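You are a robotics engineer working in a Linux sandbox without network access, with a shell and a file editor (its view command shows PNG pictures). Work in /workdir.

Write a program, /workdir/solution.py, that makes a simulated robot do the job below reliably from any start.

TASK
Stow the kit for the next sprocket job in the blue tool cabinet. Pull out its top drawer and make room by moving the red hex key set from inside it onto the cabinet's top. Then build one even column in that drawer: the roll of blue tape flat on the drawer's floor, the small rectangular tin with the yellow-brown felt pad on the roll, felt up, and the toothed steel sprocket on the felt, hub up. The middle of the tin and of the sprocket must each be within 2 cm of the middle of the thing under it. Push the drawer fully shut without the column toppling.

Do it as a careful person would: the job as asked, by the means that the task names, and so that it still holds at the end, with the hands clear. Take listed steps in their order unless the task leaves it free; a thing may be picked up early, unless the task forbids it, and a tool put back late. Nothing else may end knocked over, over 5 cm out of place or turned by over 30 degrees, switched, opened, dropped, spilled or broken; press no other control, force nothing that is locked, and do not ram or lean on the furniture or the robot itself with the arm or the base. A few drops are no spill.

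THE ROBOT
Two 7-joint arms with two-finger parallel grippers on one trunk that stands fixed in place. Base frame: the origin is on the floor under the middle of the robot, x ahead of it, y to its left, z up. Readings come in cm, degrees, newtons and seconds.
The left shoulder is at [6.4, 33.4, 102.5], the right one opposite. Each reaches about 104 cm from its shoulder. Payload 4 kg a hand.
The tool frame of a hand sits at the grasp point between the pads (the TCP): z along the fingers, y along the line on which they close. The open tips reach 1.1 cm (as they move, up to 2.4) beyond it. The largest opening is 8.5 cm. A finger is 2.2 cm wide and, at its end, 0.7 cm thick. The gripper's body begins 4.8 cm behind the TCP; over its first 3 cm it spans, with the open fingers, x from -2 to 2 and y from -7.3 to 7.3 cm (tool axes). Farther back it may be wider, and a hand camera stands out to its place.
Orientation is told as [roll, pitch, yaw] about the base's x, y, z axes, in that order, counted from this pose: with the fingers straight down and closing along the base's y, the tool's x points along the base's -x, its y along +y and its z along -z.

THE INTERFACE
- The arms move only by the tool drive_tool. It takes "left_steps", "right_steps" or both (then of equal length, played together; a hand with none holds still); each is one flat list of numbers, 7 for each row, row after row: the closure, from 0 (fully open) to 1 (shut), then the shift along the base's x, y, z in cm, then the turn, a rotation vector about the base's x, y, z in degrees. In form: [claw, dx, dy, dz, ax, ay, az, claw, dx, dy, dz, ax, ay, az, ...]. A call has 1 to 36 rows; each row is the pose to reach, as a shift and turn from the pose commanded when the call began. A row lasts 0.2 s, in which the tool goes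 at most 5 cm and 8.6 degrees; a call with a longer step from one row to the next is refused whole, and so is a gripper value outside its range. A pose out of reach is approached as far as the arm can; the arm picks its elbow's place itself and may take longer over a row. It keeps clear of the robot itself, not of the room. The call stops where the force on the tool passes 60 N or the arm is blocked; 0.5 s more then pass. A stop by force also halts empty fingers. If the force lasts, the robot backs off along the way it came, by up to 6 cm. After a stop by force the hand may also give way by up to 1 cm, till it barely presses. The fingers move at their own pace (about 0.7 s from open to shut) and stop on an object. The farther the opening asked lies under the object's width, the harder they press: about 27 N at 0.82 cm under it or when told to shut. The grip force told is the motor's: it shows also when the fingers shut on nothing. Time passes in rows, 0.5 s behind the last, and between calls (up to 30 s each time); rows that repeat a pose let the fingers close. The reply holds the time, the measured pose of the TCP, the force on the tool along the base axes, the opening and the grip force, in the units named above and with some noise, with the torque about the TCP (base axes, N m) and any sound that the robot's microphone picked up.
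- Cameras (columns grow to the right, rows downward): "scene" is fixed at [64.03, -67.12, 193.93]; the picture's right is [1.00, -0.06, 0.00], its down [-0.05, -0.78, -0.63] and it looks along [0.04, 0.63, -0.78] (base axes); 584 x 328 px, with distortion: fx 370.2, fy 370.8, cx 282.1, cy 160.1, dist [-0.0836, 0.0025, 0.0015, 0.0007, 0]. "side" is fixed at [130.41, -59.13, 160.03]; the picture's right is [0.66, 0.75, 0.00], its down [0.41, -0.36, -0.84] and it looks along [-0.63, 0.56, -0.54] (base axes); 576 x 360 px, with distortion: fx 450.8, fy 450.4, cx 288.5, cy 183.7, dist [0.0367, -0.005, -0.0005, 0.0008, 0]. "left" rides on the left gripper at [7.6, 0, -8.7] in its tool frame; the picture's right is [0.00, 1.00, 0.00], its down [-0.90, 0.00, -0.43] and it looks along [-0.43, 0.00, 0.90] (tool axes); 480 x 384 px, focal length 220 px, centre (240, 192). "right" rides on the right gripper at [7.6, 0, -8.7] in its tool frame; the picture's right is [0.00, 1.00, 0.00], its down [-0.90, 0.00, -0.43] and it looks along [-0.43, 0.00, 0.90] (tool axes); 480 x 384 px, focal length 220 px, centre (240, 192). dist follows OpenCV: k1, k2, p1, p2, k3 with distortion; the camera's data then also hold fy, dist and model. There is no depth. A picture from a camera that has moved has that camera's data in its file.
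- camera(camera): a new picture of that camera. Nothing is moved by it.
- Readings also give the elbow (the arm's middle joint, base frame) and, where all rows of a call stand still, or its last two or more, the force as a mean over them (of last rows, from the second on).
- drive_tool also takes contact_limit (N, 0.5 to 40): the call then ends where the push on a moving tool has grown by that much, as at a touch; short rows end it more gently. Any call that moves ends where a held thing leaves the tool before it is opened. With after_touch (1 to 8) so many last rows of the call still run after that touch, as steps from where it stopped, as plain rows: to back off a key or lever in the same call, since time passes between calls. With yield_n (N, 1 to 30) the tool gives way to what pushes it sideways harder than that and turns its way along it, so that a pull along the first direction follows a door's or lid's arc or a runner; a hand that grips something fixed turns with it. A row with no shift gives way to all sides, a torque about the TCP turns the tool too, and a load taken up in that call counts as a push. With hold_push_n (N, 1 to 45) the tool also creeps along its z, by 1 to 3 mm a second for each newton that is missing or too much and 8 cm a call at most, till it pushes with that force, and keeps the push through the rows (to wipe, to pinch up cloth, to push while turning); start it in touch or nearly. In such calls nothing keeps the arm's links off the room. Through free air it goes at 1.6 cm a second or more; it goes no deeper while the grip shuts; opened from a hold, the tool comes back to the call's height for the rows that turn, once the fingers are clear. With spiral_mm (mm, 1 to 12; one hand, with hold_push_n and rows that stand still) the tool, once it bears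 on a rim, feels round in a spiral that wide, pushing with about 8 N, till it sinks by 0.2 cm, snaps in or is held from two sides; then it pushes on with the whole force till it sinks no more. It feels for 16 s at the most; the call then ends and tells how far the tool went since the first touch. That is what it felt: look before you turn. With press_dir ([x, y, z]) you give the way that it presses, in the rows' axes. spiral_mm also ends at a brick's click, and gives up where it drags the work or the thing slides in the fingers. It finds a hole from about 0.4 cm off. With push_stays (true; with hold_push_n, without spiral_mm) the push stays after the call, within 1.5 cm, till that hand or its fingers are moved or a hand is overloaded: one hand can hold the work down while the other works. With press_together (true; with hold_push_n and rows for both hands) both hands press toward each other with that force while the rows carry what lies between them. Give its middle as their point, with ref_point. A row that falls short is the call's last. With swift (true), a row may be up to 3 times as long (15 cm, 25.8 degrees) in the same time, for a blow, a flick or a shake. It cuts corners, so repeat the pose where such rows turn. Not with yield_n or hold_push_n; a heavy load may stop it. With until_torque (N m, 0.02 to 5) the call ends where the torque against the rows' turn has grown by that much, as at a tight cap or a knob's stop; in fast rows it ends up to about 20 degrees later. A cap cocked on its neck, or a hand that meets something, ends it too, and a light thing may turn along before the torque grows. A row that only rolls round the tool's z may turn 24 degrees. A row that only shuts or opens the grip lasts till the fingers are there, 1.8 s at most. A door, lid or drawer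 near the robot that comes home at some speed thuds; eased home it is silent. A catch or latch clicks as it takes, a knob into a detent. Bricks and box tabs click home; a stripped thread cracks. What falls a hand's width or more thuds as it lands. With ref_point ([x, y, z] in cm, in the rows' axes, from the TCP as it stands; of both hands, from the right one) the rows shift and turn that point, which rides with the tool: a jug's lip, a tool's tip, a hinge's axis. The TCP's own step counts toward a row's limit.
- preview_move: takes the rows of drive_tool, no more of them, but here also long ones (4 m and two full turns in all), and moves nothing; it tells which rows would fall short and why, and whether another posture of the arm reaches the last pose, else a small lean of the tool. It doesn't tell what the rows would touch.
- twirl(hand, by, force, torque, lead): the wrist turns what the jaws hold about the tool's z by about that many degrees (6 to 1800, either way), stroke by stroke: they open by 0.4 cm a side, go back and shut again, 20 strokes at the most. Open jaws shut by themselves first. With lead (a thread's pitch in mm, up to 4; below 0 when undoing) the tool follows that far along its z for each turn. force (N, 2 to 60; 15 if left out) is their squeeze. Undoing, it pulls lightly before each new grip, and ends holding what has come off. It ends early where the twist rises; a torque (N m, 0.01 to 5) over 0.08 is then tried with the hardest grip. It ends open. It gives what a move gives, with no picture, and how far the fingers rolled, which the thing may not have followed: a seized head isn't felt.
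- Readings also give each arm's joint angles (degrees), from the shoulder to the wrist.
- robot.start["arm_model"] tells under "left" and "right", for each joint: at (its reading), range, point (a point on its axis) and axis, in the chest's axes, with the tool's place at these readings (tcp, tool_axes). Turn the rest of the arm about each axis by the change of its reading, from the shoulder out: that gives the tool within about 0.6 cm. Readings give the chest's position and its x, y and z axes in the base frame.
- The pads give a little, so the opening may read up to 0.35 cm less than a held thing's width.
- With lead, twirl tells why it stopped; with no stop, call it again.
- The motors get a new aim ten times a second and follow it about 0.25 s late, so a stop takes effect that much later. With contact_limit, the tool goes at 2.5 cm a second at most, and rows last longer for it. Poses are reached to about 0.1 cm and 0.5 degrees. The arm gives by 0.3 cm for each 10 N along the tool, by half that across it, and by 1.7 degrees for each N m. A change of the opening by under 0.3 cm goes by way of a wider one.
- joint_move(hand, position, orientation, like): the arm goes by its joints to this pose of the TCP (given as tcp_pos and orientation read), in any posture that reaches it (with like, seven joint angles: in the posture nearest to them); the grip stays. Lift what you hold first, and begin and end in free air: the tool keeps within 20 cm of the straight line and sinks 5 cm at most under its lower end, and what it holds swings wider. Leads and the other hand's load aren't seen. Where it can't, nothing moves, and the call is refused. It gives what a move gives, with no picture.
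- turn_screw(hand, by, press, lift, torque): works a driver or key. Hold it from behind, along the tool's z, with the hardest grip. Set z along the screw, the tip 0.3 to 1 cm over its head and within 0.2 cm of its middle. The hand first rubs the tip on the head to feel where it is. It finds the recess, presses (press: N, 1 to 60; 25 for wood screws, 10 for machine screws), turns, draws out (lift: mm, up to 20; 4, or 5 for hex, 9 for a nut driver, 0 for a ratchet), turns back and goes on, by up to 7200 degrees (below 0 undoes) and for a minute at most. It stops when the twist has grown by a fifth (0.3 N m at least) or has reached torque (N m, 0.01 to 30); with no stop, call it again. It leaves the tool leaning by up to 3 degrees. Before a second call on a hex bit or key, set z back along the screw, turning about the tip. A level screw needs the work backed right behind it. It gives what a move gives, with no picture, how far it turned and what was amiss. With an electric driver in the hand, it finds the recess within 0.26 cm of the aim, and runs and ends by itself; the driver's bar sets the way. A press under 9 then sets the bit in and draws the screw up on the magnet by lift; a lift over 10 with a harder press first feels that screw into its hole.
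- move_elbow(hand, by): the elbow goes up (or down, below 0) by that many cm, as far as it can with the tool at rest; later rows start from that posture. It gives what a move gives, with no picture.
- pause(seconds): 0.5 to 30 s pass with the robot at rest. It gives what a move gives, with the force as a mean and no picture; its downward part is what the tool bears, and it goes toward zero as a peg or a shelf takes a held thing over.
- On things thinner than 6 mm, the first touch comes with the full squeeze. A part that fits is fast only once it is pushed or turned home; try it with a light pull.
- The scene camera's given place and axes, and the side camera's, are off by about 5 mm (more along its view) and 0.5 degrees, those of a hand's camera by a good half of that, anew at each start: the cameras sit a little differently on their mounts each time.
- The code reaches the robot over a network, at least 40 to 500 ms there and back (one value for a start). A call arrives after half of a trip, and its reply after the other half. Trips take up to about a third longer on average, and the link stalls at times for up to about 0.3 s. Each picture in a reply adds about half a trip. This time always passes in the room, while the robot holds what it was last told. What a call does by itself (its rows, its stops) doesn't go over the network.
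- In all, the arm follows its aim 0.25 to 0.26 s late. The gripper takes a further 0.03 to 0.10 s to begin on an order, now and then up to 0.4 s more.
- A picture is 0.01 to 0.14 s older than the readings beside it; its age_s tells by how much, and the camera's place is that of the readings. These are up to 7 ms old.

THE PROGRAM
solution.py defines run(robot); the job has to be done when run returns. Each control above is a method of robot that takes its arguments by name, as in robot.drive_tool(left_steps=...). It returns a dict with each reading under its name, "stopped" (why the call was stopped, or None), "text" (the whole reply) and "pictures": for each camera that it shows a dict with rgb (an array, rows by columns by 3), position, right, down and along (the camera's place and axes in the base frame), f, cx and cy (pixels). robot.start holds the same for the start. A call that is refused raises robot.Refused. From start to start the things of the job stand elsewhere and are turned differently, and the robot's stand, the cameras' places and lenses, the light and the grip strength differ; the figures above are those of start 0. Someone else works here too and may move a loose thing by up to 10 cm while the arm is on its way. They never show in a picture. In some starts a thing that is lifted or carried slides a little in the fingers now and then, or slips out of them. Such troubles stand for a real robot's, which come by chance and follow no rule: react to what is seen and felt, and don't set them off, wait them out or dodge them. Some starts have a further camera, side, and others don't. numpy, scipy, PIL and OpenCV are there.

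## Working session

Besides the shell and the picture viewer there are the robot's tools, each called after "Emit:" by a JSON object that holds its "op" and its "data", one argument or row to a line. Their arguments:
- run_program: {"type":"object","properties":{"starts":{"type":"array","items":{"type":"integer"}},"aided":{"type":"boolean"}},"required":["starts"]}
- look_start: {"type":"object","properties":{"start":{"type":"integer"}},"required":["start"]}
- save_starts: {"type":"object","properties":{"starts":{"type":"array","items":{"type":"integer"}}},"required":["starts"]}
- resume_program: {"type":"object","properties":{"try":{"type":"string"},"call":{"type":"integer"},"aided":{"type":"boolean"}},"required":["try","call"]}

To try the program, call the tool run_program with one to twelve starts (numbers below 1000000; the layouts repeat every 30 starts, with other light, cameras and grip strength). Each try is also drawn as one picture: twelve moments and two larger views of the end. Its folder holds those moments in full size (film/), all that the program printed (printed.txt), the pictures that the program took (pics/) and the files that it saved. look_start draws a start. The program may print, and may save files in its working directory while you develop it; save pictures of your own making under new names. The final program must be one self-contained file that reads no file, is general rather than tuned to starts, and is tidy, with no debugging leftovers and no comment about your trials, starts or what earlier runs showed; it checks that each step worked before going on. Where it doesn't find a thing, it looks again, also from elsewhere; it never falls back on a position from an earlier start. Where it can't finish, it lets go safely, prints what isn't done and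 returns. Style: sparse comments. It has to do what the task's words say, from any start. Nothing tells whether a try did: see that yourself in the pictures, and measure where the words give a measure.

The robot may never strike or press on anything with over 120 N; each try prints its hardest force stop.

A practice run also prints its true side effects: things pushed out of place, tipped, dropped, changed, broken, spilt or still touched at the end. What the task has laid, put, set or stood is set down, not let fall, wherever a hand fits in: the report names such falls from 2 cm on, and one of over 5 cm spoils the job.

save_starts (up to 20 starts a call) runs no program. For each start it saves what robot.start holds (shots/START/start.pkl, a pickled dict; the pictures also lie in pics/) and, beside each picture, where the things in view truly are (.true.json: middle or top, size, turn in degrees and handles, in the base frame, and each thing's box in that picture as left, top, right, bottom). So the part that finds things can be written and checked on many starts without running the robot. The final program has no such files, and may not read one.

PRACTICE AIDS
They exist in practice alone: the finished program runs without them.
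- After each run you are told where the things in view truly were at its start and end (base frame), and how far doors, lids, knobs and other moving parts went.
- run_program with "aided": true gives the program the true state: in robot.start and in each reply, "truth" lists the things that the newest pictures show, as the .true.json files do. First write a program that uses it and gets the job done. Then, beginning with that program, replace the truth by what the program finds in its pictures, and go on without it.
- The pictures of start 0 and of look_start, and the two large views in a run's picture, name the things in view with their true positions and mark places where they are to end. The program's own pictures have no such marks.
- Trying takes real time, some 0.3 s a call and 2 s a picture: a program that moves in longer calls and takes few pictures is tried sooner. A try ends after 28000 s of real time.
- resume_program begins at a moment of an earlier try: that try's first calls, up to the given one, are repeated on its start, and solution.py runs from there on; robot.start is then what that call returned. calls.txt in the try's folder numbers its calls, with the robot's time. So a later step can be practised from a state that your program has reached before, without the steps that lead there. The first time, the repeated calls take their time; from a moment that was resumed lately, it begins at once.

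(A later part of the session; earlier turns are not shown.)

```bash
cd /workdir; cat > summ.py <<'E'
import pickle, json, glob, numpy as np
for s in range(30):
    d=pickle.load(open(f'shots/{s}/start.pkl','rb'))
    T={}
    for f in glob.glob(f'shots/{s}/pics/*.true.json'):
        for t in json.load(open(f))['things']: T[t['name']]=t
    print('---',s, list(d['pictures']), 'L',d['left_tcp_pos'],'R',d['right_tcp_pos'],'chest',d['chest position'], 'scene',d['pictures']['scene']['position'], d['pictures']['scene']['rgb'].shape, d['pictures']['scene']['f'])
    for n,t in T.items():
        print('   ',n,{k:v for k,v in t.items() if k not in('name','box','moves','tilt','now')})
E
python3 summ.py
python3 - <<'E'
import pickle, numpy as np, cv2
for k in range(3):
    ims=[]
    for s in range(k*10,k*10+10):
        d=pickle.load(open(f'/workdir/shots/{s}/start.pkl','rb'))
        im=cv2.resize(d['pictures']['scene']['rgb'],(584,360))[:,:,::-1].copy()
        cv2.putText(im,str(s),(5,25),0,0.9,(0,0,255),2)
        ims.append(im)
    ims+= [np.zeros_like(ims[0])]*2
    cv2.imwrite(f'/workdir/pics/m_scene{k}.png',np.vstack([np.hstack(ims[i*3:i*3+3]) for i in range(4)]))
E
```

```text
--- 0 ['scene', 'right', 'left', 'side'] L [31.98, 19.79, 123.39] R [34.93, -13.93, 121.64] chest [-0.01, -0.0, 102.48] scene [ 64.03 -67.12 193.93] (328, 584, 3) 370.2
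    top tool cabinet drawer {'centre': [70.8, 7.2, 87.2], 'handles': [[59.3, -4.4, 91.2]], 'axis': [-0.71, -0.71, 0.0], 'shut_open': [0.0, 37.5]}
    tool cabinet top {'top': [77.8, 14.2, 96.0], 'size': [65.6, 43.6], 'yaw': -45.0}
    masking tape {'centre': [75.4, 25.2, 97.2], 'size': [11.2, 11.2, 2.5], 'yaw': 123.0, 'foot_top_z': [96.0, 98.5]}
    oiled felt pad {'centre': [78.2, 3.1, 96.9], 'size': [9.0, 7.0, 1.9], 'yaw': -10.0, 'foot_top_z': [96.0, 97.9]}
    timing sprocket {'centre': [63.3, 37.5, 97.2], 'size': [8.0, 7.6, 2.4], 'yaw': 63.0, 'foot_top_z': [96.0, 98.4]}
--- 1 ['scene', 'right', 'left', 'side'] L [37.25, 5.12, 117.77] R [36.11, -28.46, 121.81] chest [0.01, 0.0, 102.48] scene [ 76.56  74.19 168.02] (328, 584, 3) 425.1
    top tool cabinet drawer {'centre': [56.7, -21.3, 87.2], 'handles': [[45.1, -9.7, 91.2]], 'axis': [-0.71, 0.71, 0.0], 'shut_open': [0.0, 37.5]}
    tool cabinet top {'top': [63.6, -28.3, 96.0], 'size': [65.6, 43.6], 'yaw': -135.0}
    masking tape {'centre': [47.5, -35.8, 97.2], 'size': [11.2, 11.2, 2.5], 'yaw': -148.0, 'foot_top_z': [96.0, 98.5]}
    oiled felt pad {'centre': [69.2, -18.5, 96.9], 'size': [9.0, 7.0, 1.9], 'yaw': -140.0, 'foot_top_z': [96.0, 97.9]}
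    timing sprocket {'centre': [56.6, -15.5, 97.2], 'size': [8.0, 7.6, 2.4], 'yaw': -15.0, 'foot_top_z': [96.0, 98.4]}
    socket {'centre': [52.5, -48.2, 97.4], 'size': [2.2, 2.2, 2.8], 'yaw': -135.0, 'foot_top_z': [96.0, 98.8]}
--- 2 ['scene', 'right', 'left', 'side'] L [36.99, 6.83, 114.11] R [36.34, -28.21, 121.82] chest [0.0, 0.0, 102.48] scene [ 97.38  54.32 179.81] (328, 584, 3) 425.1
    top tool cabinet drawer {'centre': [63.7, -21.3, 87.2], 'handles': [[52.2, -9.7, 91.2]], 'axis': [-0.71, 0.71, 0.0], 'shut_open': [0.0, 37.5]}
    tool cabinet top {'top': [70.7, -28.3, 96.0], 'size': [65.6, 43.6], 'yaw': -135.0}
    masking tape {'centre': [59.8, -35.1, 97.2], 'size': [11.2, 11.2, 2.5], 'yaw': 43.0, 'foot_top_z': [96.0, 98.5]}
    oiled felt pad {'centre': [63.0, -21.1, 96.9], 'size': [9.0, 7.0, 1.9], 'yaw': 117.0, 'foot_top_z': [96.0, 97.9]}
    timing sprocket {'centre': [67.6, -8.5, 97.2], 'size': [8.0, 7.6, 2.4], 'yaw': 21.0, 'foot_top_z': [96.0, 98.4]}
    socket {'centre': [57.8, -46.4, 97.4], 'size': [2.2, 2.2, 2.8], 'yaw': -135.0, 'foot_top_z': [96.0, 98.8]}
--- 3 ['scene', 'right', 'left', 'side'] L [45.94, 2.28, 114.14] R [30.88, -21.5, 121.58] chest [-0.0, -0.01, 102.48] scene [ 72.66  52.3  190.53] (328, 584, 3) 425.1
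    top tool cabinet drawer {'centre': [56.7, -21.3, 87.2], 'handles': [[45.1, -9.7, 91.2]], 'axis': [-0.71, 0.71, 0.0], 'shut_open': [0.0, 37.5]}
    tool cabinet top {'top': [63.6, -28.3, 96.0], 'size': [65.6, 43.6], 'yaw': -135.0}
    masking tape {'centre': [43.6, -29.3, 97.2], 'size': [11.2, 11.2, 2.5], 'yaw': -133.0, 'foot_top_z': [96.0, 98.5]}
    oiled felt pad {'centre': [72.7, -34.8, 96.9], 'size': [9.0, 7.0, 1.9], 'yaw': -131.0, 'foot_top_z': [96.0, 97.9]}
    timing sprocket {'centre': [56.2, -11.5, 97.2], 'size': [8.0, 7.6, 2.4], 'yaw': -16.0, 'foot_top_z': [96.0, 98.4]}
    second tool cabinet drawer {'centre': [56.7, -21.3, 77.9], 'handles': [[45.1, -9.7, 81.9]], 'axis': [-0.71, 0.71, 0.0], 'shut_open': [0.0, 37.5]}
--- 4 ['scene', 'right', 'left', 'side'] L [36.44, 9.35, 114.09] R [30.98, -21.36, 121.52] chest [0.01, -0.01, 102.49] scene [102.69  82.5  200.22] (328, 584, 3) 425.1
    top tool cabinet drawer {'centre': [53.1, -17.8, 87.2], 'handles': [[41.6, -6.2, 91.2]], 'axis': [-0.71, 0.71, 0.0], 'shut_open': [0.0, 37.5]}
    tool cabinet top {'top': [60.1, -24.7, 96.0], 'size': [65.6, 43.6], 'yaw': -135.0}
    masking tape {'centre': [56.8, -35.7, 97.2], 'size': [11.2, 11.2, 2.5], 'yaw': -156.0, 'foot_top_z': [96.0, 98.5]}
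    oiled felt pad {'centre': [38.6, -33.2, 96.9], 'size': [9.0, 7.0, 1.9], 'yaw': 140.0, 'foot_top_z': [96.0, 97.9]}
    timing sprocket {'centre': [69.2, -23.5, 97.2], 'size': [8.0, 7.6, 2.4], 'yaw': -147.0, 'foot_top_z': [96.0, 98.4]}
    socket {'centre': [47.3, -51.7, 97.4], 'size': [2.2, 2.2, 2.8], 'yaw': -135.0, 'foot_top_z': [96.0, 98.8]}
--- 5 ['scene', 'right', 'left', 'side'] L [36.88, 7.34, 116.98] R [40.49, -21.79, 114.14] chest [0.01, -0.01, 102.47] scene [ 91.07  45.55 186.55] (328, 584, 3) 425.1
    top tool cabinet drawer {'centre': [56.7, -21.3, 87.2], 'handles': [[45.1, -9.7, 91.2]], 'axis': [-0.71, 0.71, 0.0], 'shut_open': [0.0, 37.5]}
    tool cabinet top {'top': [63.6, -28.3, 96.0], 'size': [65.6, 43.6], 'yaw': -135.0}
    masking tape {'centre': [45.7, -24.7, 97.2], 'size': [11.2, 11.2, 2.5], 'yaw': -42.0, 'foot_top_z': [96.0, 98.5]}
    oiled felt pad {'centre': [57.3, -34.4, 96.9], 'size': [9.0, 7.0, 1.9], 'yaw': 4.0, 'foot_top_z': [96.0, 97.9]}
    timing sprocket {'centre': [73.3, 2.4, 97.2], 'size': [8.0, 7.6, 2.4], 'yaw': 21.0, 'foot_top_z': [96.0, 98.4]}
    socket {'centre': [59.7, -46.4, 97.4], 'size': [2.2, 2.2, 2.8], 'yaw': -135.0, 'foot_top_z': [96.0, 98.8]}
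    second tool cabinet drawer {'centre': [56.7, -21.3, 77.9], 'handles': [[45.1, -9.7, 81.9]], 'axis': [-0.71, 0.71, 0.0], 'shut_open': [0.0, 37.5]}
--- 6 ['scene', 'right', 'left', 'side'] L [37.15, 27.15, 114.1] R [36.69, -8.3, 114.09] chest [0.0, 0.01, 102.49] scene [ 98.34 -72.47 158.89] (328, 584, 3) 395.5
    top tool cabinet drawer {'centre': [63.7, 21.3, 87.2], 'handles': [[52.2, 9.8, 91.2]], 'axis': [-0.71, -0.71, 0.0], 'shut_open': [0.0, 37.5]}
    tool cabinet top {'top': [70.7, 28.3, 96.0], 'size': [65.6, 43.6], 'yaw': -45.0}
    masking tape {'centre': [83.2, 10.1, 97.2], 'size': [11.2, 11.2, 2.5], 'yaw': -135.0, 'foot_top_z': [96.0, 98.5]}
    oiled felt pad {'centre': [59.5, 34.6, 96.9], 'size': [9.0, 7.0, 1.9], 'yaw': 160.0, 'foot_top_z': [96.0, 97.9]}
    timing sprocket {'centre': [46.8, 28.3, 97.2], 'size': [8.0, 7.6, 2.4], 'yaw': -52.0, 'foot_top_z': [96.0, 98.4]}
--- 7 ['scene', 'right', 'left', 'side'] L [36.43, 9.42, 114.11] R [33.69, -16.68, 122.0] chest [0.0, 0.01, 102.48] scene [ 67.    69.14 181.22] (328, 584, 3) 425.1
    top tool cabinet drawer {'centre': [60.2, -17.8, 87.2], 'handles': [[48.7, -6.2, 91.2]], 'axis': [-0.71, 0.71, 0.0], 'shut_open': [0.0, 37.5]}
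    tool cabinet top {'top': [67.2, -24.7, 96.0], 'size': [65.6, 43.6], 'yaw': -135.0}
    masking tape {'centre': [55.6, -32.0, 97.2], 'size': [11.2, 11.2, 2.5], 'yaw': 117.0, 'foot_top_z': [96.0, 98.5]}
    oiled felt pad {'centre': [65.4, -7.3, 96.9], 'size': [9.0, 7.0, 1.9], 'yaw': -65.0, 'foot_top_z': [96.0, 97.9]}
    timing sprocket {'centre': [85.6, -10.5, 97.2], 'size': [8.0, 7.6, 2.4], 'yaw': -29.0, 'foot_top_z': [96.0, 98.4]}
--- 8 ['scene', 'right', 'left', 'side'] L [37.41, 3.94, 123.99] R [29.78, -22.98, 123.39] chest [-0.02, -0.01, 102.49] scene [125.74  32.88 161.27] (328, 584, 3) 425.1
    top tool cabinet drawer {'centre': [60.2, -24.8, 87.2], 'handles': [[48.7, -13.3, 91.2]], 'axis': [-0.71, 0.71, 0.0], 'shut_open': [0.0, 37.5]}
    tool cabinet top {'top': [67.2, -31.8, 96.0], 'size': [65.6, 43.6], 'yaw': -135.0}
    masking tape {'centre': [45.5, -48.6, 97.2], 'size': [11.2, 11.2, 2.5], 'yaw': -22.0, 'foot_top_z': [96.0, 98.5]}
    oiled felt pad {'centre': [73.3, -25.0, 96.9], 'size': [9.0, 7.0, 1.9], 'yaw': -36.0, 'foot_top_z': [96.0, 97.9]}
    timing sprocket {'centre': [75.0, -3.1, 97.2], 'size': [8.0, 7.6, 2.4], 'yaw': -26.0, 'foot_top_z': [96.0, 98.4]}
--- 9 ['scene', 'right', 'left', 'side'] L [33.27, 17.55, 119.94] R [43.3, -15.47, 114.12] chest [-0.0, -0.01, 102.48] scene [  5.75  75.81 181.03] (328, 584, 3) 425.1
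    top tool cabinet drawer {'centre': [70.1, 10.0, 87.2], 'handles': [[53.8, 10.0, 91.2]], 'axis': [-1.0, 0.0, 0.0], 'shut_open': [0.0, 37.5]}
    tool cabinet top {'top': [80.0, 10.0, 96.0], 'size': [65.6, 43.6], 'yaw': -90.0}
    masking tape {'centre': [90.8, -6.0, 97.2], 'size': [11.2, 11.2, 2.5], 'yaw': -1.0, 'foot_top_z': [96.0, 98.5]}
    oiled felt pad {'centre': [71.4, -13.3, 96.9], 'size': [9.0, 7.0, 1.9], 'yaw': -155.0, 'foot_top_z': [96.0, 97.9]}
    timing sprocket {'centre': [77.7, 20.3, 97.2], 'size': [8.0, 7.6, 2.4], 'yaw': -147.0, 'foot_top_z': [96.0, 98.4]}
--- 10 ['scene', 'right', 'left', 'side'] L [36.84, 7.57, 114.13] R [40.07, -22.56, 114.11] chest [-0.0, 0.01, 102.48] scene [ 63.93  88.   157.97] (328, 584, 3) 425.1
    top tool cabinet drawer {'centre': [60.2, -17.8, 87.2], 'handles': [[48.6, -6.2, 91.2]], 'axis': [-0.71, 0.71, 0.0], 'shut_open': [0.0, 37.5]}
    tool cabinet top {'top': [67.2, -24.7, 96.0], 'size': [65.6, 43.6], 'yaw': -135.0}
    masking tape {'centre': [47.1, -41.0, 97.2], 'size': [11.2, 11.2, 2.5], 'yaw': -109.0, 'foot_top_z': [96.0, 98.5]}
    oiled felt pad {'centre': [71.9, -13.8, 96.9], 'size': [9.0, 7.0, 1.9], 'yaw': -13.0, 'foot_top_z': [96.0, 97.9]}
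    timing sprocket {'centre': [70.1, 3.1, 97.2], 'size': [8.0, 7.6, 2.4], 'yaw': 150.0, 'foot_top_z': [96.0, 98.4]}
    socket {'centre': [65.7, -40.4, 97.4], 'size': [2.2, 2.2, 2.8], 'yaw': -135.0, 'foot_top_z': [96.0, 98.8]}
    second tool cabinet drawer {'centre': [60.2, -17.8, 77.9], 'handles': [[48.6, -6.2, 81.9]], 'axis': [-0.71, 0.71, 0.0], 'shut_open': [0.0, 37.5]}
--- 11 ['scene', 'right', 'left', 'side'] L [37.16, 5.91, 114.11] R [35.96, -28.68, 116.97] chest [0.0, -0.03, 102.49] scene [ 89.84  92.74 198.38] (328, 584, 3) 425.1
    top tool cabinet drawer {'centre': [53.1, -17.8, 87.2], 'handles': [[41.6, -6.2, 91.2]], 'axis': [-0.71, 0.71, 0.0], 'shut_open': [0.0, 37.5]}
    tool cabinet top {'top': [60.1, -24.7, 96.0], 'size': [65.6, 43.6], 'yaw': -135.0}
    masking tape {'centre': [40.7, -35.1, 97.2], 'size': [11.2, 11.2, 2.5], 'yaw': -106.0, 'foot_top_z': [96.0, 98.5]}
    oiled felt pad {'centre': [60.2, -41.9, 96.9], 'size': [9.0, 7.0, 1.9], 'yaw': -13.0, 'foot_top_z': [96.0, 97.9]}
    timing sprocket {'centre': [62.6, -5.1, 97.2], 'size': [8.0, 7.6, 2.4], 'yaw': 84.0, 'foot_top_z': [96.0, 98.4]}
    socket {'centre': [59.1, -54.9, 97.4], 'size': [2.2, 2.2, 2.8], 'yaw': -135.0, 'foot_top_z': [96.0, 98.8]}
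    second tool cabinet drawer {'centre': [53.1, -17.8, 77.9], 'handles': [[41.6, -6.2, 81.9]], 'axis': [-0.71, 0.71, 0.0], 'shut_open': [0.0, 37.5]}
--- 12 ['scene', 'right', 'left', 'side'] L [45.55, 6.36, 114.11] R [35.44, -29.28, 119.04] chest [0.02, 0.0, 102.47] scene [102.59  44.73 178.49] (328, 584, 3) 425.1
    top tool cabinet drawer {'centre': [56.7, -21.3, 87.2], 'handles': [[45.1, -9.8, 91.2]], 'axis': [-0.71, 0.71, 0.0], 'shut_open': [0.0, 37.5]}
    tool cabinet top {'top': [63.6, -28.3, 96.0], 'size': [65.6, 43.6], 'yaw': -135.0}
    masking tape {'centre': [48.4, -41.8, 97.2], 'size': [11.2, 11.2, 2.5], 'yaw': 20.0, 'foot_top_z': [96.0, 98.5]}
    oiled felt pad {'centre': [65.8, -45.4, 96.9], 'size': [9.0, 7.0, 1.9], 'yaw': 69.0, 'foot_top_z': [96.0, 97.9]}
    timing sprocket {'centre': [81.9, -8.3, 97.2], 'size': [8.0, 7.6, 2.4], 'yaw': -166.0, 'foot_top_z': [96.0, 98.4]}
    socket {'centre': [60.2, -55.9, 97.4], 'size': [2.2, 2.2, 2.8], 'yaw': -135.0, 'foot_top_z': [96.0, 98.8]}
--- 13 ['scene', 'right', 'left', 'side'] L [36.36, 9.66, 114.1] R [30.05, -22.64, 121.89] chest [-0.01, 0.0, 102.48] scene [107.52  18.04 185.68] (328, 584, 3) 425.1
    top tool cabinet drawer {'centre': [53.1, -17.8, 87.2], 'handles': [[41.6, -6.2, 91.2]], 'axis': [-0.71, 0.71, 0.0], 'shut_open': [0.0, 37.5]}
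    tool cabinet top {'top': [60.1, -24.7, 96.0], 'size': [65.6, 43.6], 'yaw': -135.0}
    masking tape {'centre': [44.0, -40.2, 97.2], 'size': [11.2, 11.2, 2.5], 'yaw': -146.0, 'foot_top_z': [96.0, 98.5]}
    oiled felt pad {'centre': [76.5, -25.2, 96.9], 'size': [9.0, 7.0, 1.9], 'yaw': -56.0, 'foot_top_z': [96.0, 97.9]}
    timing sprocket {'centre': [67.8, -17.3, 97.2], 'size': [8.0, 7.6, 2.4], 'yaw': 45.0, 'foot_top_z': [96.0, 98.4]}
    socket {'centre': [57.8, -41.2, 97.4], 'size': [2.2, 2.2, 2.8], 'yaw': -135.0, 'foot_top_z': [96.0, 98.8]}
--- 14 ['scene', 'right', 'left', 'side'] L [37.35, -4.56, 114.1] R [30.69, -34.25, 121.26] chest [0.01, 0.0, 102.47] scene [111.06  31.27 174.23] (328, 584, 3) 425.1
    top tool cabinet drawer {'centre': [56.7, -28.4, 87.2], 'handles': [[45.1, -16.8, 91.2]], 'axis': [-0.71, 0.71, 0.0], 'shut_open': [0.0, 37.5]}
    tool cabinet top {'top': [63.6, -35.3, 96.0], 'size': [65.6, 43.6], 'yaw': -135.0}
    masking tape {'centre': [48.7, -57.9, 97.2], 'size': [11.2, 11.2, 2.5], 'yaw': -92.0, 'foot_top_z': [96.0, 98.5]}
    oiled felt pad {'centre': [64.1, -43.6, 96.9], 'size': [9.0, 7.0, 1.9], 'yaw': -16.0, 'foot_top_z': [96.0, 97.9]}
    timing sprocket {'centre': [68.3, -22.2, 97.2], 'size': [8.0, 7.6, 2.4], 'yaw': 157.0, 'foot_top_z': [96.0, 98.4]}
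    socket {'centre': [59.6, -53.5, 97.4], 'size': [2.2, 2.2, 2.8], 'yaw': -135.0, 'foot_top_z': [96.0, 98.8]}
--- 15 ['scene', 'right', 'left', 'side'] L [35.89, 11.17, 116.8] R [38.79, -24.73, 114.12] chest [-0.0, 0.03, 102.49] scene [121.7   46.36 163.2 ] (328, 584, 3) 425.1
    top tool cabinet drawer {'centre': [60.2, -17.8, 87.2], 'handles': [[48.6, -6.2, 91.2]], 'axis': [-0.71, 0.71, 0.0], 'shut_open': [0.0, 37.5]}
    tool cabinet top {'top': [67.2, -24.7, 96.0], 'size': [65.6, 43.6], 'yaw': -135.0}
    masking tape {'centre': [44.3, -37.0, 97.2], 'size': [11.2, 11.2, 2.5], 'yaw': -30.0, 'foot_top_z': [96.0, 98.5]}
    oiled felt pad {'centre': [61.7, -36.8, 96.9], 'size': [9.0, 7.0, 1.9], 'yaw': -54.0, 'foot_top_z': [96.0, 97.9]}
    timing sprocket {'centre': [67.2, -0.2, 97.2], 'size': [8.0, 7.6, 2.4], 'yaw': -136.0, 'foot_top_z': [96.0, 98.4]}
    socket {'centre': [55.9, -50.2, 97.4], 'size': [2.2, 2.2, 2.8], 'yaw': -135.0, 'foot_top_z': [96.0, 98.8]}
    second tool cabinet drawer {'centre': [60.2, -17.8, 77.9], 'handles': [[48.6, -6.2, 81.9]], 'axis': [-0.71, 0.71, 0.0], 'shut_open': [0.0, 37.5]}
--- 16 ['scene', 'right', 'left', 'side'] L [45.94, -2.11, 114.08] R [31.65, -33.37, 122.99] chest [-0.01, 0.01, 102.47] scene [ -5.33 -73.19 183.16] (328, 584, 3) 420.0
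    top tool cabinet drawer {'centre': [56.7, -28.4, 87.2], 'handles': [[45.1, -16.8, 91.2]], 'axis': [-0.71, 0.71, 0.0], 'shut_open': [0.0, 37.5]}
    tool cabinet top {'top': [63.6, -35.3, 96.0], 'size': [65.6, 43.6], 'yaw': -135.0}
    masking tape {'centre': [57.7, -51.0, 97.2], 'size': [11.2, 11.2, 2.5], 'yaw': 52.0, 'foot_top_z': [96.0, 98.5]}
    oiled felt pad {'centre': [37.6, -44.9, 96.9], 'size': [9.0, 7.0, 1.9], 'yaw': -156.0, 'foot_top_z': [96.0, 97.9]}
    timing sprocket {'centre': [61.7, -26.6, 97.2], 'size': [8.0, 7.6, 2.4], 'yaw': 134.0, 'foot_top_z': [96.0, 98.4]}
    socket {'centre': [48.1, -65.0, 97.4], 'size': [2.2, 2.2, 2.8], 'yaw': -135.0, 'foot_top_z': [96.0, 98.8]}
--- 17 ['scene', 'right', 'left', 'side'] L [45.57, 6.1, 114.12] R [32.17, -32.85, 120.23] chest [0.01, 0.0, 102.48] scene [127.11  20.82 217.32] (328, 584, 3) 425.1
    top tool cabinet drawer {'centre': [56.7, -21.3, 87.2], 'handles': [[45.1, -9.7, 91.2]], 'axis': [-0.71, 0.71, 0.0], 'shut_open': [0.0, 37.5]}
    tool cabinet top {'top': [63.6, -28.3, 96.0], 'size': [65.6, 43.6], 'yaw': -135.0}
    masking tape {'centre': [44.3, -39.8, 97.2], 'size': [11.2, 11.2, 2.5], 'yaw': -35.0, 'foot_top_z': [96.0, 98.5]}
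    oiled felt pad {'centre': [56.2, -17.7, 96.9], 'size': [9.0, 7.0, 1.9], 'yaw': -174.0, 'foot_top_z': [96.0, 97.9]}
    timing sprocket {'centre': [74.0, -15.3, 97.2], 'size': [8.0, 7.6, 2.4], 'yaw': -105.0, 'foot_top_z': [96.0, 98.4]}
    socket {'centre': [58.2, -47.9, 97.4], 'size': [2.2, 2.2, 2.8], 'yaw': -135.0, 'foot_top_z': [96.0, 98.8]}
--- 18 ['scene', 'right', 'left', 'side'] L [36.48, 9.25, 114.1] R [30.43, -22.16, 121.79] chest [-0.01, -0.01, 102.47] scene [127.12  78.02 182.28] (328, 584, 3) 425.1
    top tool cabinet drawer {'centre': [56.7, -21.3, 87.2], 'handles': [[45.1, -9.7, 91.2]], 'axis': [-0.71, 0.71, 0.0], 'shut_open': [0.0, 37.5]}
    tool cabinet top {'top': [63.6, -28.3, 96.0], 'size': [65.6, 43.6], 'yaw': -135.0}
    masking tape {'centre': [67.8, -45.3, 97.2], 'size': [11.2, 11.2, 2.5], 'yaw': 134.0, 'foot_top_z': [96.0, 98.5]}
    oiled felt pad {'centre': [76.8, -14.4, 96.9], 'size': [9.0, 7.0, 1.9], 'yaw': -14.0, 'foot_top_z': [96.0, 97.9]}
    timing sprocket {'centre': [57.1, -12.9, 97.2], 'size': [8.0, 7.6, 2.4], 'yaw': 9.0, 'foot_top_z': [96.0, 98.4]}
--- 19 ['scene', 'right', 'left', 'side'] L [37.09, 6.24, 114.1] R [33.63, -16.84, 118.96] chest [0.01, -0.0, 102.49] scene [ 94.46  30.23 191.34] (328, 584, 3) 425.1
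    top tool cabinet drawer {'centre': [53.1, -17.8, 87.2], 'handles': [[41.6, -6.2, 91.2]], 'axis': [-0.71, 0.71, 0.0], 'shut_open': [0.0, 37.5]}
    tool cabinet top {'top': [60.1, -24.7, 96.0], 'size': [65.6, 43.6], 'yaw': -135.0}
    masking tape {'centre': [59.7, -28.0, 97.2], 'size': [11.2, 11.2, 2.5], 'yaw': 118.0, 'foot_top_z': [96.0, 98.5]}
    oiled felt pad {'centre': [38.7, -32.9, 96.9], 'size': [9.0, 7.0, 1.9], 'yaw': 35.0, 'foot_top_z': [96.0, 97.9]}
    timing sprocket {'centre': [68.2, -3.7, 97.2], 'size': [8.0, 7.6, 2.4], 'yaw': 36.0, 'foot_top_z': [96.0, 98.4]}
    socket {'centre': [48.0, -51.0, 97.4], 'size': [2.2, 2.2, 2.8], 'yaw': -135.0, 'foot_top_z': [96.0, 98.8]}
--- 20 ['scene', 'right', 'left', 'side'] L [36.56, 8.89, 114.08] R [40.57, -21.64, 117.16] chest [0.01, -0.01, 102.49] scene [108.06  50.62 174.21] (328, 584, 3) 425.1
    top tool cabinet drawer {'centre': [60.2, -17.8, 87.2], 'handles': [[48.6, -6.2, 91.2]], 'axis': [-0.71, 0.71, 0.0], 'shut_open': [0.0, 37.5]}
    tool cabinet top {'top': [67.2, -24.7, 96.0], 'size': [65.6, 43.6], 'yaw': -135.0}
    masking tape {'centre': [59.3, -37.4, 97.2], 'size': [11.2, 11.2, 2.5], 'yaw': 154.0, 'foot_top_z': [96.0, 98.5]}
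    oiled felt pad {'centre': [68.8, -24.5, 96.9], 'size': [9.0, 7.0, 1.9], 'yaw': -82.0, 'foot_top_z': [96.0, 97.9]}
    timing sprocket {'centre': [78.0, -2.3, 97.2], 'size': [8.0, 7.6, 2.4], 'yaw': 112.0, 'foot_top_z': [96.0, 98.4]}
    socket {'centre': [62.9, -51.5, 97.4], 'size': [2.2, 2.2, 2.8], 'yaw': -135.0, 'foot_top_z': [96.0, 98.8]}
    second tool cabinet drawer {'centre': [60.2, -17.8, 77.9], 'handles': [[48.6, -6.2, 81.9]], 'axis': [-0.71, 0.71, 0.0], 'shut_open': [0.0, 37.5]}
--- 21 ['scene', 'right', 'left', 'side'] L [36.7, 8.21, 117.63] R [33.41, -17.3, 118.99] chest [-0.01, 0.01, 102.49] scene [ 27.38 -70.35 191.3 ] (328, 584, 3) 325.7
    top tool cabinet drawer {'centre': [56.7, -21.3, 87.2], 'handles': [[45.1, -9.7, 91.2]], 'axis': [-0.71, 0.71, 0.0], 'shut_open': [0.0, 37.5]}
    tool cabinet top {'top': [63.6, -28.3, 96.0], 'size': [65.6, 43.6], 'yaw': -135.0}
    masking tape {'centre': [67.6, -28.7, 97.2], 'size': [11.2, 11.2, 2.5], 'yaw': -73.0, 'foot_top_z': [96.0, 98.5]}
    oiled felt pad {'centre': [78.8, -16.4, 96.9], 'size': [9.0, 7.0, 1.9], 'yaw': 163.0, 'foot_top_z': [96.0, 97.9]}
    timing sprocket {'centre': [64.9, -4.8, 97.2], 'size': [8.0, 7.6, 2.4], 'yaw': -33.0, 'foot_top_z': [96.0, 98.4]}
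    socket {'centre': [59.9, -46.2, 97.4], 'size': [2.2, 2.2, 2.8], 'yaw': -135.0, 'foot_top_z': [96.0, 98.8]}
--- 22 ['scene', 'right', 'left', 'side'] L [36.63, 8.53, 118.87] R [38.78, -24.7, 119.23] chest [-0.0, -0.01, 102.47] scene [102.39  87.1  194.83] (328, 584, 3) 425.1
    top tool cabinet drawer {'centre': [56.7, -21.3, 87.2], 'handles': [[45.1, -9.7, 91.2]], 'axis': [-0.71, 0.71, 0.0], 'shut_open': [0.0, 37.5]}
    tool cabinet top {'top': [63.6, -28.3, 96.0], 'size': [65.6, 43.6], 'yaw': -135.0}
    masking tape {'centre': [55.4, -36.6, 97.2], 'size': [11.2, 11.2, 2.5], 'yaw': -124.0, 'foot_top_z': [96.0, 98.5]}
    oiled felt pad {'centre': [38.5, -33.5, 96.9], 'size': [9.0, 7.0, 1.9], 'yaw': 113.0, 'foot_top_z': [96.0, 97.9]}
    timing sprocket {'centre': [76.5, -12.1, 97.2], 'size': [8.0, 7.6, 2.4], 'yaw': 164.0, 'foot_top_z': [96.0, 98.4]}
    socket {'centre': [52.1, -47.8, 97.4], 'size': [2.2, 2.2, 2.8], 'yaw': -135.0, 'foot_top_z': [96.0, 98.8]}
--- 23 ['scene', 'right', 'left', 'side'] L [36.93, 7.16, 114.11] R [37.15, -27.11, 117.16] chest [0.01, -0.0, 102.47] scene [101.03  25.54 186.95] (328, 584, 3) 425.1
    top tool cabinet drawer {'centre': [53.1, -17.8, 87.2], 'handles': [[41.6, -6.2, 91.2]], 'axis': [-0.71, 0.71, 0.0], 'shut_open': [0.0, 37.5]}
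    tool cabinet top {'top': [60.1, -24.7, 96.0], 'size': [65.6, 43.6], 'yaw': -135.0}
    masking tape {'centre': [31.0, -34.7, 97.2], 'size': [11.2, 11.2, 2.5], 'yaw': 84.0, 'foot_top_z': [96.0, 98.5]}
    oiled felt pad {'centre': [49.6, -12.9, 96.9], 'size': [9.0, 7.0, 1.9], 'yaw': 39.0, 'foot_top_z': [96.0, 97.9]}
    timing sprocket {'centre': [71.8, -25.7, 97.2], 'size': [8.0, 7.6, 2.4], 'yaw': -34.0, 'foot_top_z': [96.0, 98.4]}
    socket {'centre': [46.7, -52.3, 97.4], 'size': [2.2, 2.2, 2.8], 'yaw': -135.0, 'foot_top_z': [96.0, 98.8]}
    second tool cabinet drawer {'centre': [53.1, -17.8, 77.9], 'handles': [[41.6, -6.2, 81.9]], 'axis': [-0.71, 0.71, 0.0], 'shut_open': [0.0, 37.5]}
--- 24 ['scene', 'right', 'left', 'side'] L [37.34, 4.57, 123.76] R [36.27, -28.24, 121.14] chest [0.01, -0.01, 102.47] scene [ 30.74  84.04 162.63] (328, 584, 3) 425.1
    top tool cabinet drawer {'centre': [56.7, -21.3, 87.2], 'handles': [[45.1, -9.7, 91.2]], 'axis': [-0.71, 0.71, 0.0], 'shut_open': [0.0, 37.5]}
    tool cabinet top {'top': [63.6, -28.3, 96.0], 'size': [65.6, 43.6], 'yaw': -135.0}
    masking tape {'centre': [53.9, -37.2, 97.2], 'size': [11.2, 11.2, 2.5], 'yaw': 48.0, 'foot_top_z': [96.0, 98.5]}
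    oiled felt pad {'centre': [62.1, -23.6, 96.9], 'size': [9.0, 7.0, 1.9], 'yaw': 63.0, 'foot_top_z': [96.0, 97.9]}
    timing sprocket {'centre': [82.5, -20.7, 97.2], 'size': [8.0, 7.6, 2.4], 'yaw': 13.0, 'foot_top_z': [96.0, 98.4]}
    socket {'centre': [52.5, -53.5, 97.4], 'size': [2.2, 2.2, 2.8], 'yaw': -135.0, 'foot_top_z': [96.0, 98.8]}
--- 25 ['scene', 'right', 'left', 'side'] L [36.99, 6.76, 114.08] R [40.98, -20.87, 114.12] chest [-0.0, 0.01, 102.47] scene [102.45  30.26 186.4 ] (328, 584, 3) 425.1
    top tool cabinet drawer {'centre': [56.7, -21.3, 87.2], 'handles': [[45.1, -9.8, 91.2]], 'axis': [-0.71, 0.71, 0.0], 'shut_open': [0.0, 37.5]}
    tool cabinet top {'top': [63.6, -28.3, 96.0], 'size': [65.6, 43.6], 'yaw': -135.0}
    masking tape {'centre': [52.1, -21.8, 97.2], 'size': [11.2, 11.2, 2.5], 'yaw': -176.0, 'foot_top_z': [96.0, 98.5]}
    oiled felt pad {'centre': [72.7, -18.8, 96.9], 'size': [9.0, 7.0, 1.9], 'yaw': 130.0, 'foot_top_z': [96.0, 97.9]}
    timing sprocket {'centre': [62.5, -4.0, 97.2], 'size': [8.0, 7.6, 2.4], 'yaw': -61.0, 'foot_top_z': [96.0, 98.4]}
    second tool cabinet drawer {'centre': [56.7, -21.3, 77.9], 'handles': [[45.1, -9.8, 81.9]], 'axis': [-0.71, 0.71, 0.0], 'shut_open': [0.0, 37.5]}
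    socket {'centre': [60.7, -56.4, 97.4], 'size': [2.2, 2.2, 2.8], 'yaw': -135.0, 'foot_top_z': [96.0, 98.8]}
--- 26 ['scene', 'right', 'left', 'side'] L [36.48, 9.22, 118.05] R [40.46, -21.85, 114.12] chest [0.02, 0.01, 102.48] scene [118.89  24.58 220.44] (328, 584, 3) 425.1
    top tool cabinet drawer {'centre': [53.1, -17.8, 87.2], 'handles': [[41.6, -6.2, 91.2]], 'axis': [-0.71, 0.71, 0.0], 'shut_open': [0.0, 37.5]}
    tool cabinet top {'top': [60.1, -24.7, 96.0], 'size': [65.6, 43.6], 'yaw': -135.0}
    masking tape {'centre': [60.4, -38.5, 97.2], 'size': [11.2, 11.2, 2.5], 'yaw': -71.0, 'foot_top_z': [96.0, 98.5]}
    oiled felt pad {'centre': [39.1, -22.3, 96.9], 'size': [9.0, 7.0, 1.9], 'yaw': 134.0, 'foot_top_z': [96.0, 97.9]}
    timing sprocket {'centre': [51.6, -13.6, 97.2], 'size': [8.0, 7.6, 2.4], 'yaw': -59.0, 'foot_top_z': [96.0, 98.4]}
    socket {'centre': [55.9, -51.6, 97.4], 'size': [2.2, 2.2, 2.8], 'yaw': -135.0, 'foot_top_z': [96.0, 98.8]}
    second tool cabinet drawer {'centre': [53.1, -17.8, 77.9], 'handles': [[41.6, -6.2, 81.9]], 'axis': [-0.71, 0.71, 0.0], 'shut_open': [0.0, 37.5]}
--- 27 ['scene', 'right', 'left', 'side'] L [36.98, 6.85, 114.1] R [36.7, -27.74, 114.11] chest [-0.0, -0.0, 102.47] scene [115.03  27.88 175.34] (328, 584, 3) 425.1
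    top tool cabinet drawer {'centre': [56.7, -21.3, 87.2], 'handles': [[45.1, -9.7, 91.2]], 'axis': [-0.71, 0.71, 0.0], 'shut_open': [0.0, 37.5]}
    tool cabinet top {'top': [63.6, -28.3, 96.0], 'size': [65.6, 43.6], 'yaw': -135.0}
    masking tape {'centre': [47.5, -51.1, 97.2], 'size': [11.2, 11.2, 2.5], 'yaw': -117.0, 'foot_top_z': [96.0, 98.5]}
    oiled felt pad {'centre': [49.6, -22.5, 96.9], 'size': [9.0, 7.0, 1.9], 'yaw': -116.0, 'foot_top_z': [96.0, 97.9]}
    timing sprocket {'centre': [84.7, -16.5, 97.2], 'size': [8.0, 7.6, 2.4], 'yaw': 43.0, 'foot_top_z': [96.0, 98.4]}
    socket {'centre': [58.8, -47.3, 97.4], 'size': [2.2, 2.2, 2.8], 'yaw': -135.0, 'foot_top_z': [96.0, 98.8]}
    second tool cabinet drawer {'centre': [56.7, -21.3, 77.9], 'handles': [[45.1, -9.7, 81.9]], 'axis': [-0.71, 0.71, 0.0], 'shut_open': [0.0, 37.5]}
--- 28 ['scene', 'right', 'left', 'side'] L [37.08, 6.4, 119.17] R [27.22, -60.83, 117.38] chest [0.01, 0.0, 102.47] scene [ 65.35  47.06 184.17] (328, 584, 3) 334.4
    top tool cabinet drawer {'centre': [63.7, -21.3, 87.2], 'handles': [[52.2, -9.8, 91.2]], 'axis': [-0.71, 0.71, 0.0], 'shut_open': [0.0, 37.5]}
    tool cabinet top {'top': [70.7, -28.3, 96.0], 'size': [65.6, 43.6], 'yaw': -135.0}
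    masking tape {'centre': [53.3, -23.9, 97.2], 'size': [11.2, 11.2, 2.5], 'yaw': 101.0, 'foot_top_z': [96.0, 98.5]}
    oiled felt pad {'centre': [77.5, -30.1, 96.9], 'size': [9.0, 7.0, 1.9], 'yaw': -123.0, 'foot_top_z': [96.0, 97.9]}
    timing sprocket {'centre': [77.1, -4.8, 97.2], 'size': [8.0, 7.6, 2.4], 'yaw': 36.0, 'foot_top_z': [96.0, 98.4]}
    socket {'centre': [57.6, -55.6, 97.4], 'size': [2.2, 2.2, 2.8], 'yaw': -135.0, 'foot_top_z': [96.0, 98.8]}
--- 29 ['scene', 'right', 'left', 'side'] L [35.05, 41.52, 116.48] R [45.83, 4.04, 116.77] chest [-0.01, -0.01, 102.49] scene [ 48.06 116.96 161.31] (328, 584, 3) 425.1
    top tool cabinet drawer {'centre': [60.1, 25.0, 87.2], 'handles': [[43.8, 25.0, 91.2]], 'axis': [-1.0, 0.0, 0.0], 'shut_open': [0.0, 37.5]}
    tool cabinet top {'top': [70.0, 25.0, 96.0], 'size': [65.6, 43.6], 'yaw': -90.0}
    masking tape {'centre': [54.1, 0.6, 97.2], 'size': [11.2, 11.2, 2.5], 'yaw': 168.0, 'foot_top_z': [96.0, 98.5]}
    oiled felt pad {'centre': [80.6, 23.9, 96.9], 'size': [9.0, 7.0, 1.9], 'yaw': 13.0, 'foot_top_z': [96.0, 97.9]}
    timing sprocket {'centre': [69.0, 39.7, 97.2], 'size': [8.0, 7.6, 2.4], 'yaw': -151.0, 'foot_top_z': [96.0, 98.4]}
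    socket {'centre': [85.1, 3.0, 97.4], 'size': [2.2, 2.2, 2.8], 'yaw': -90.0, 'foot_top_z': [96.0, 98.8]}
```

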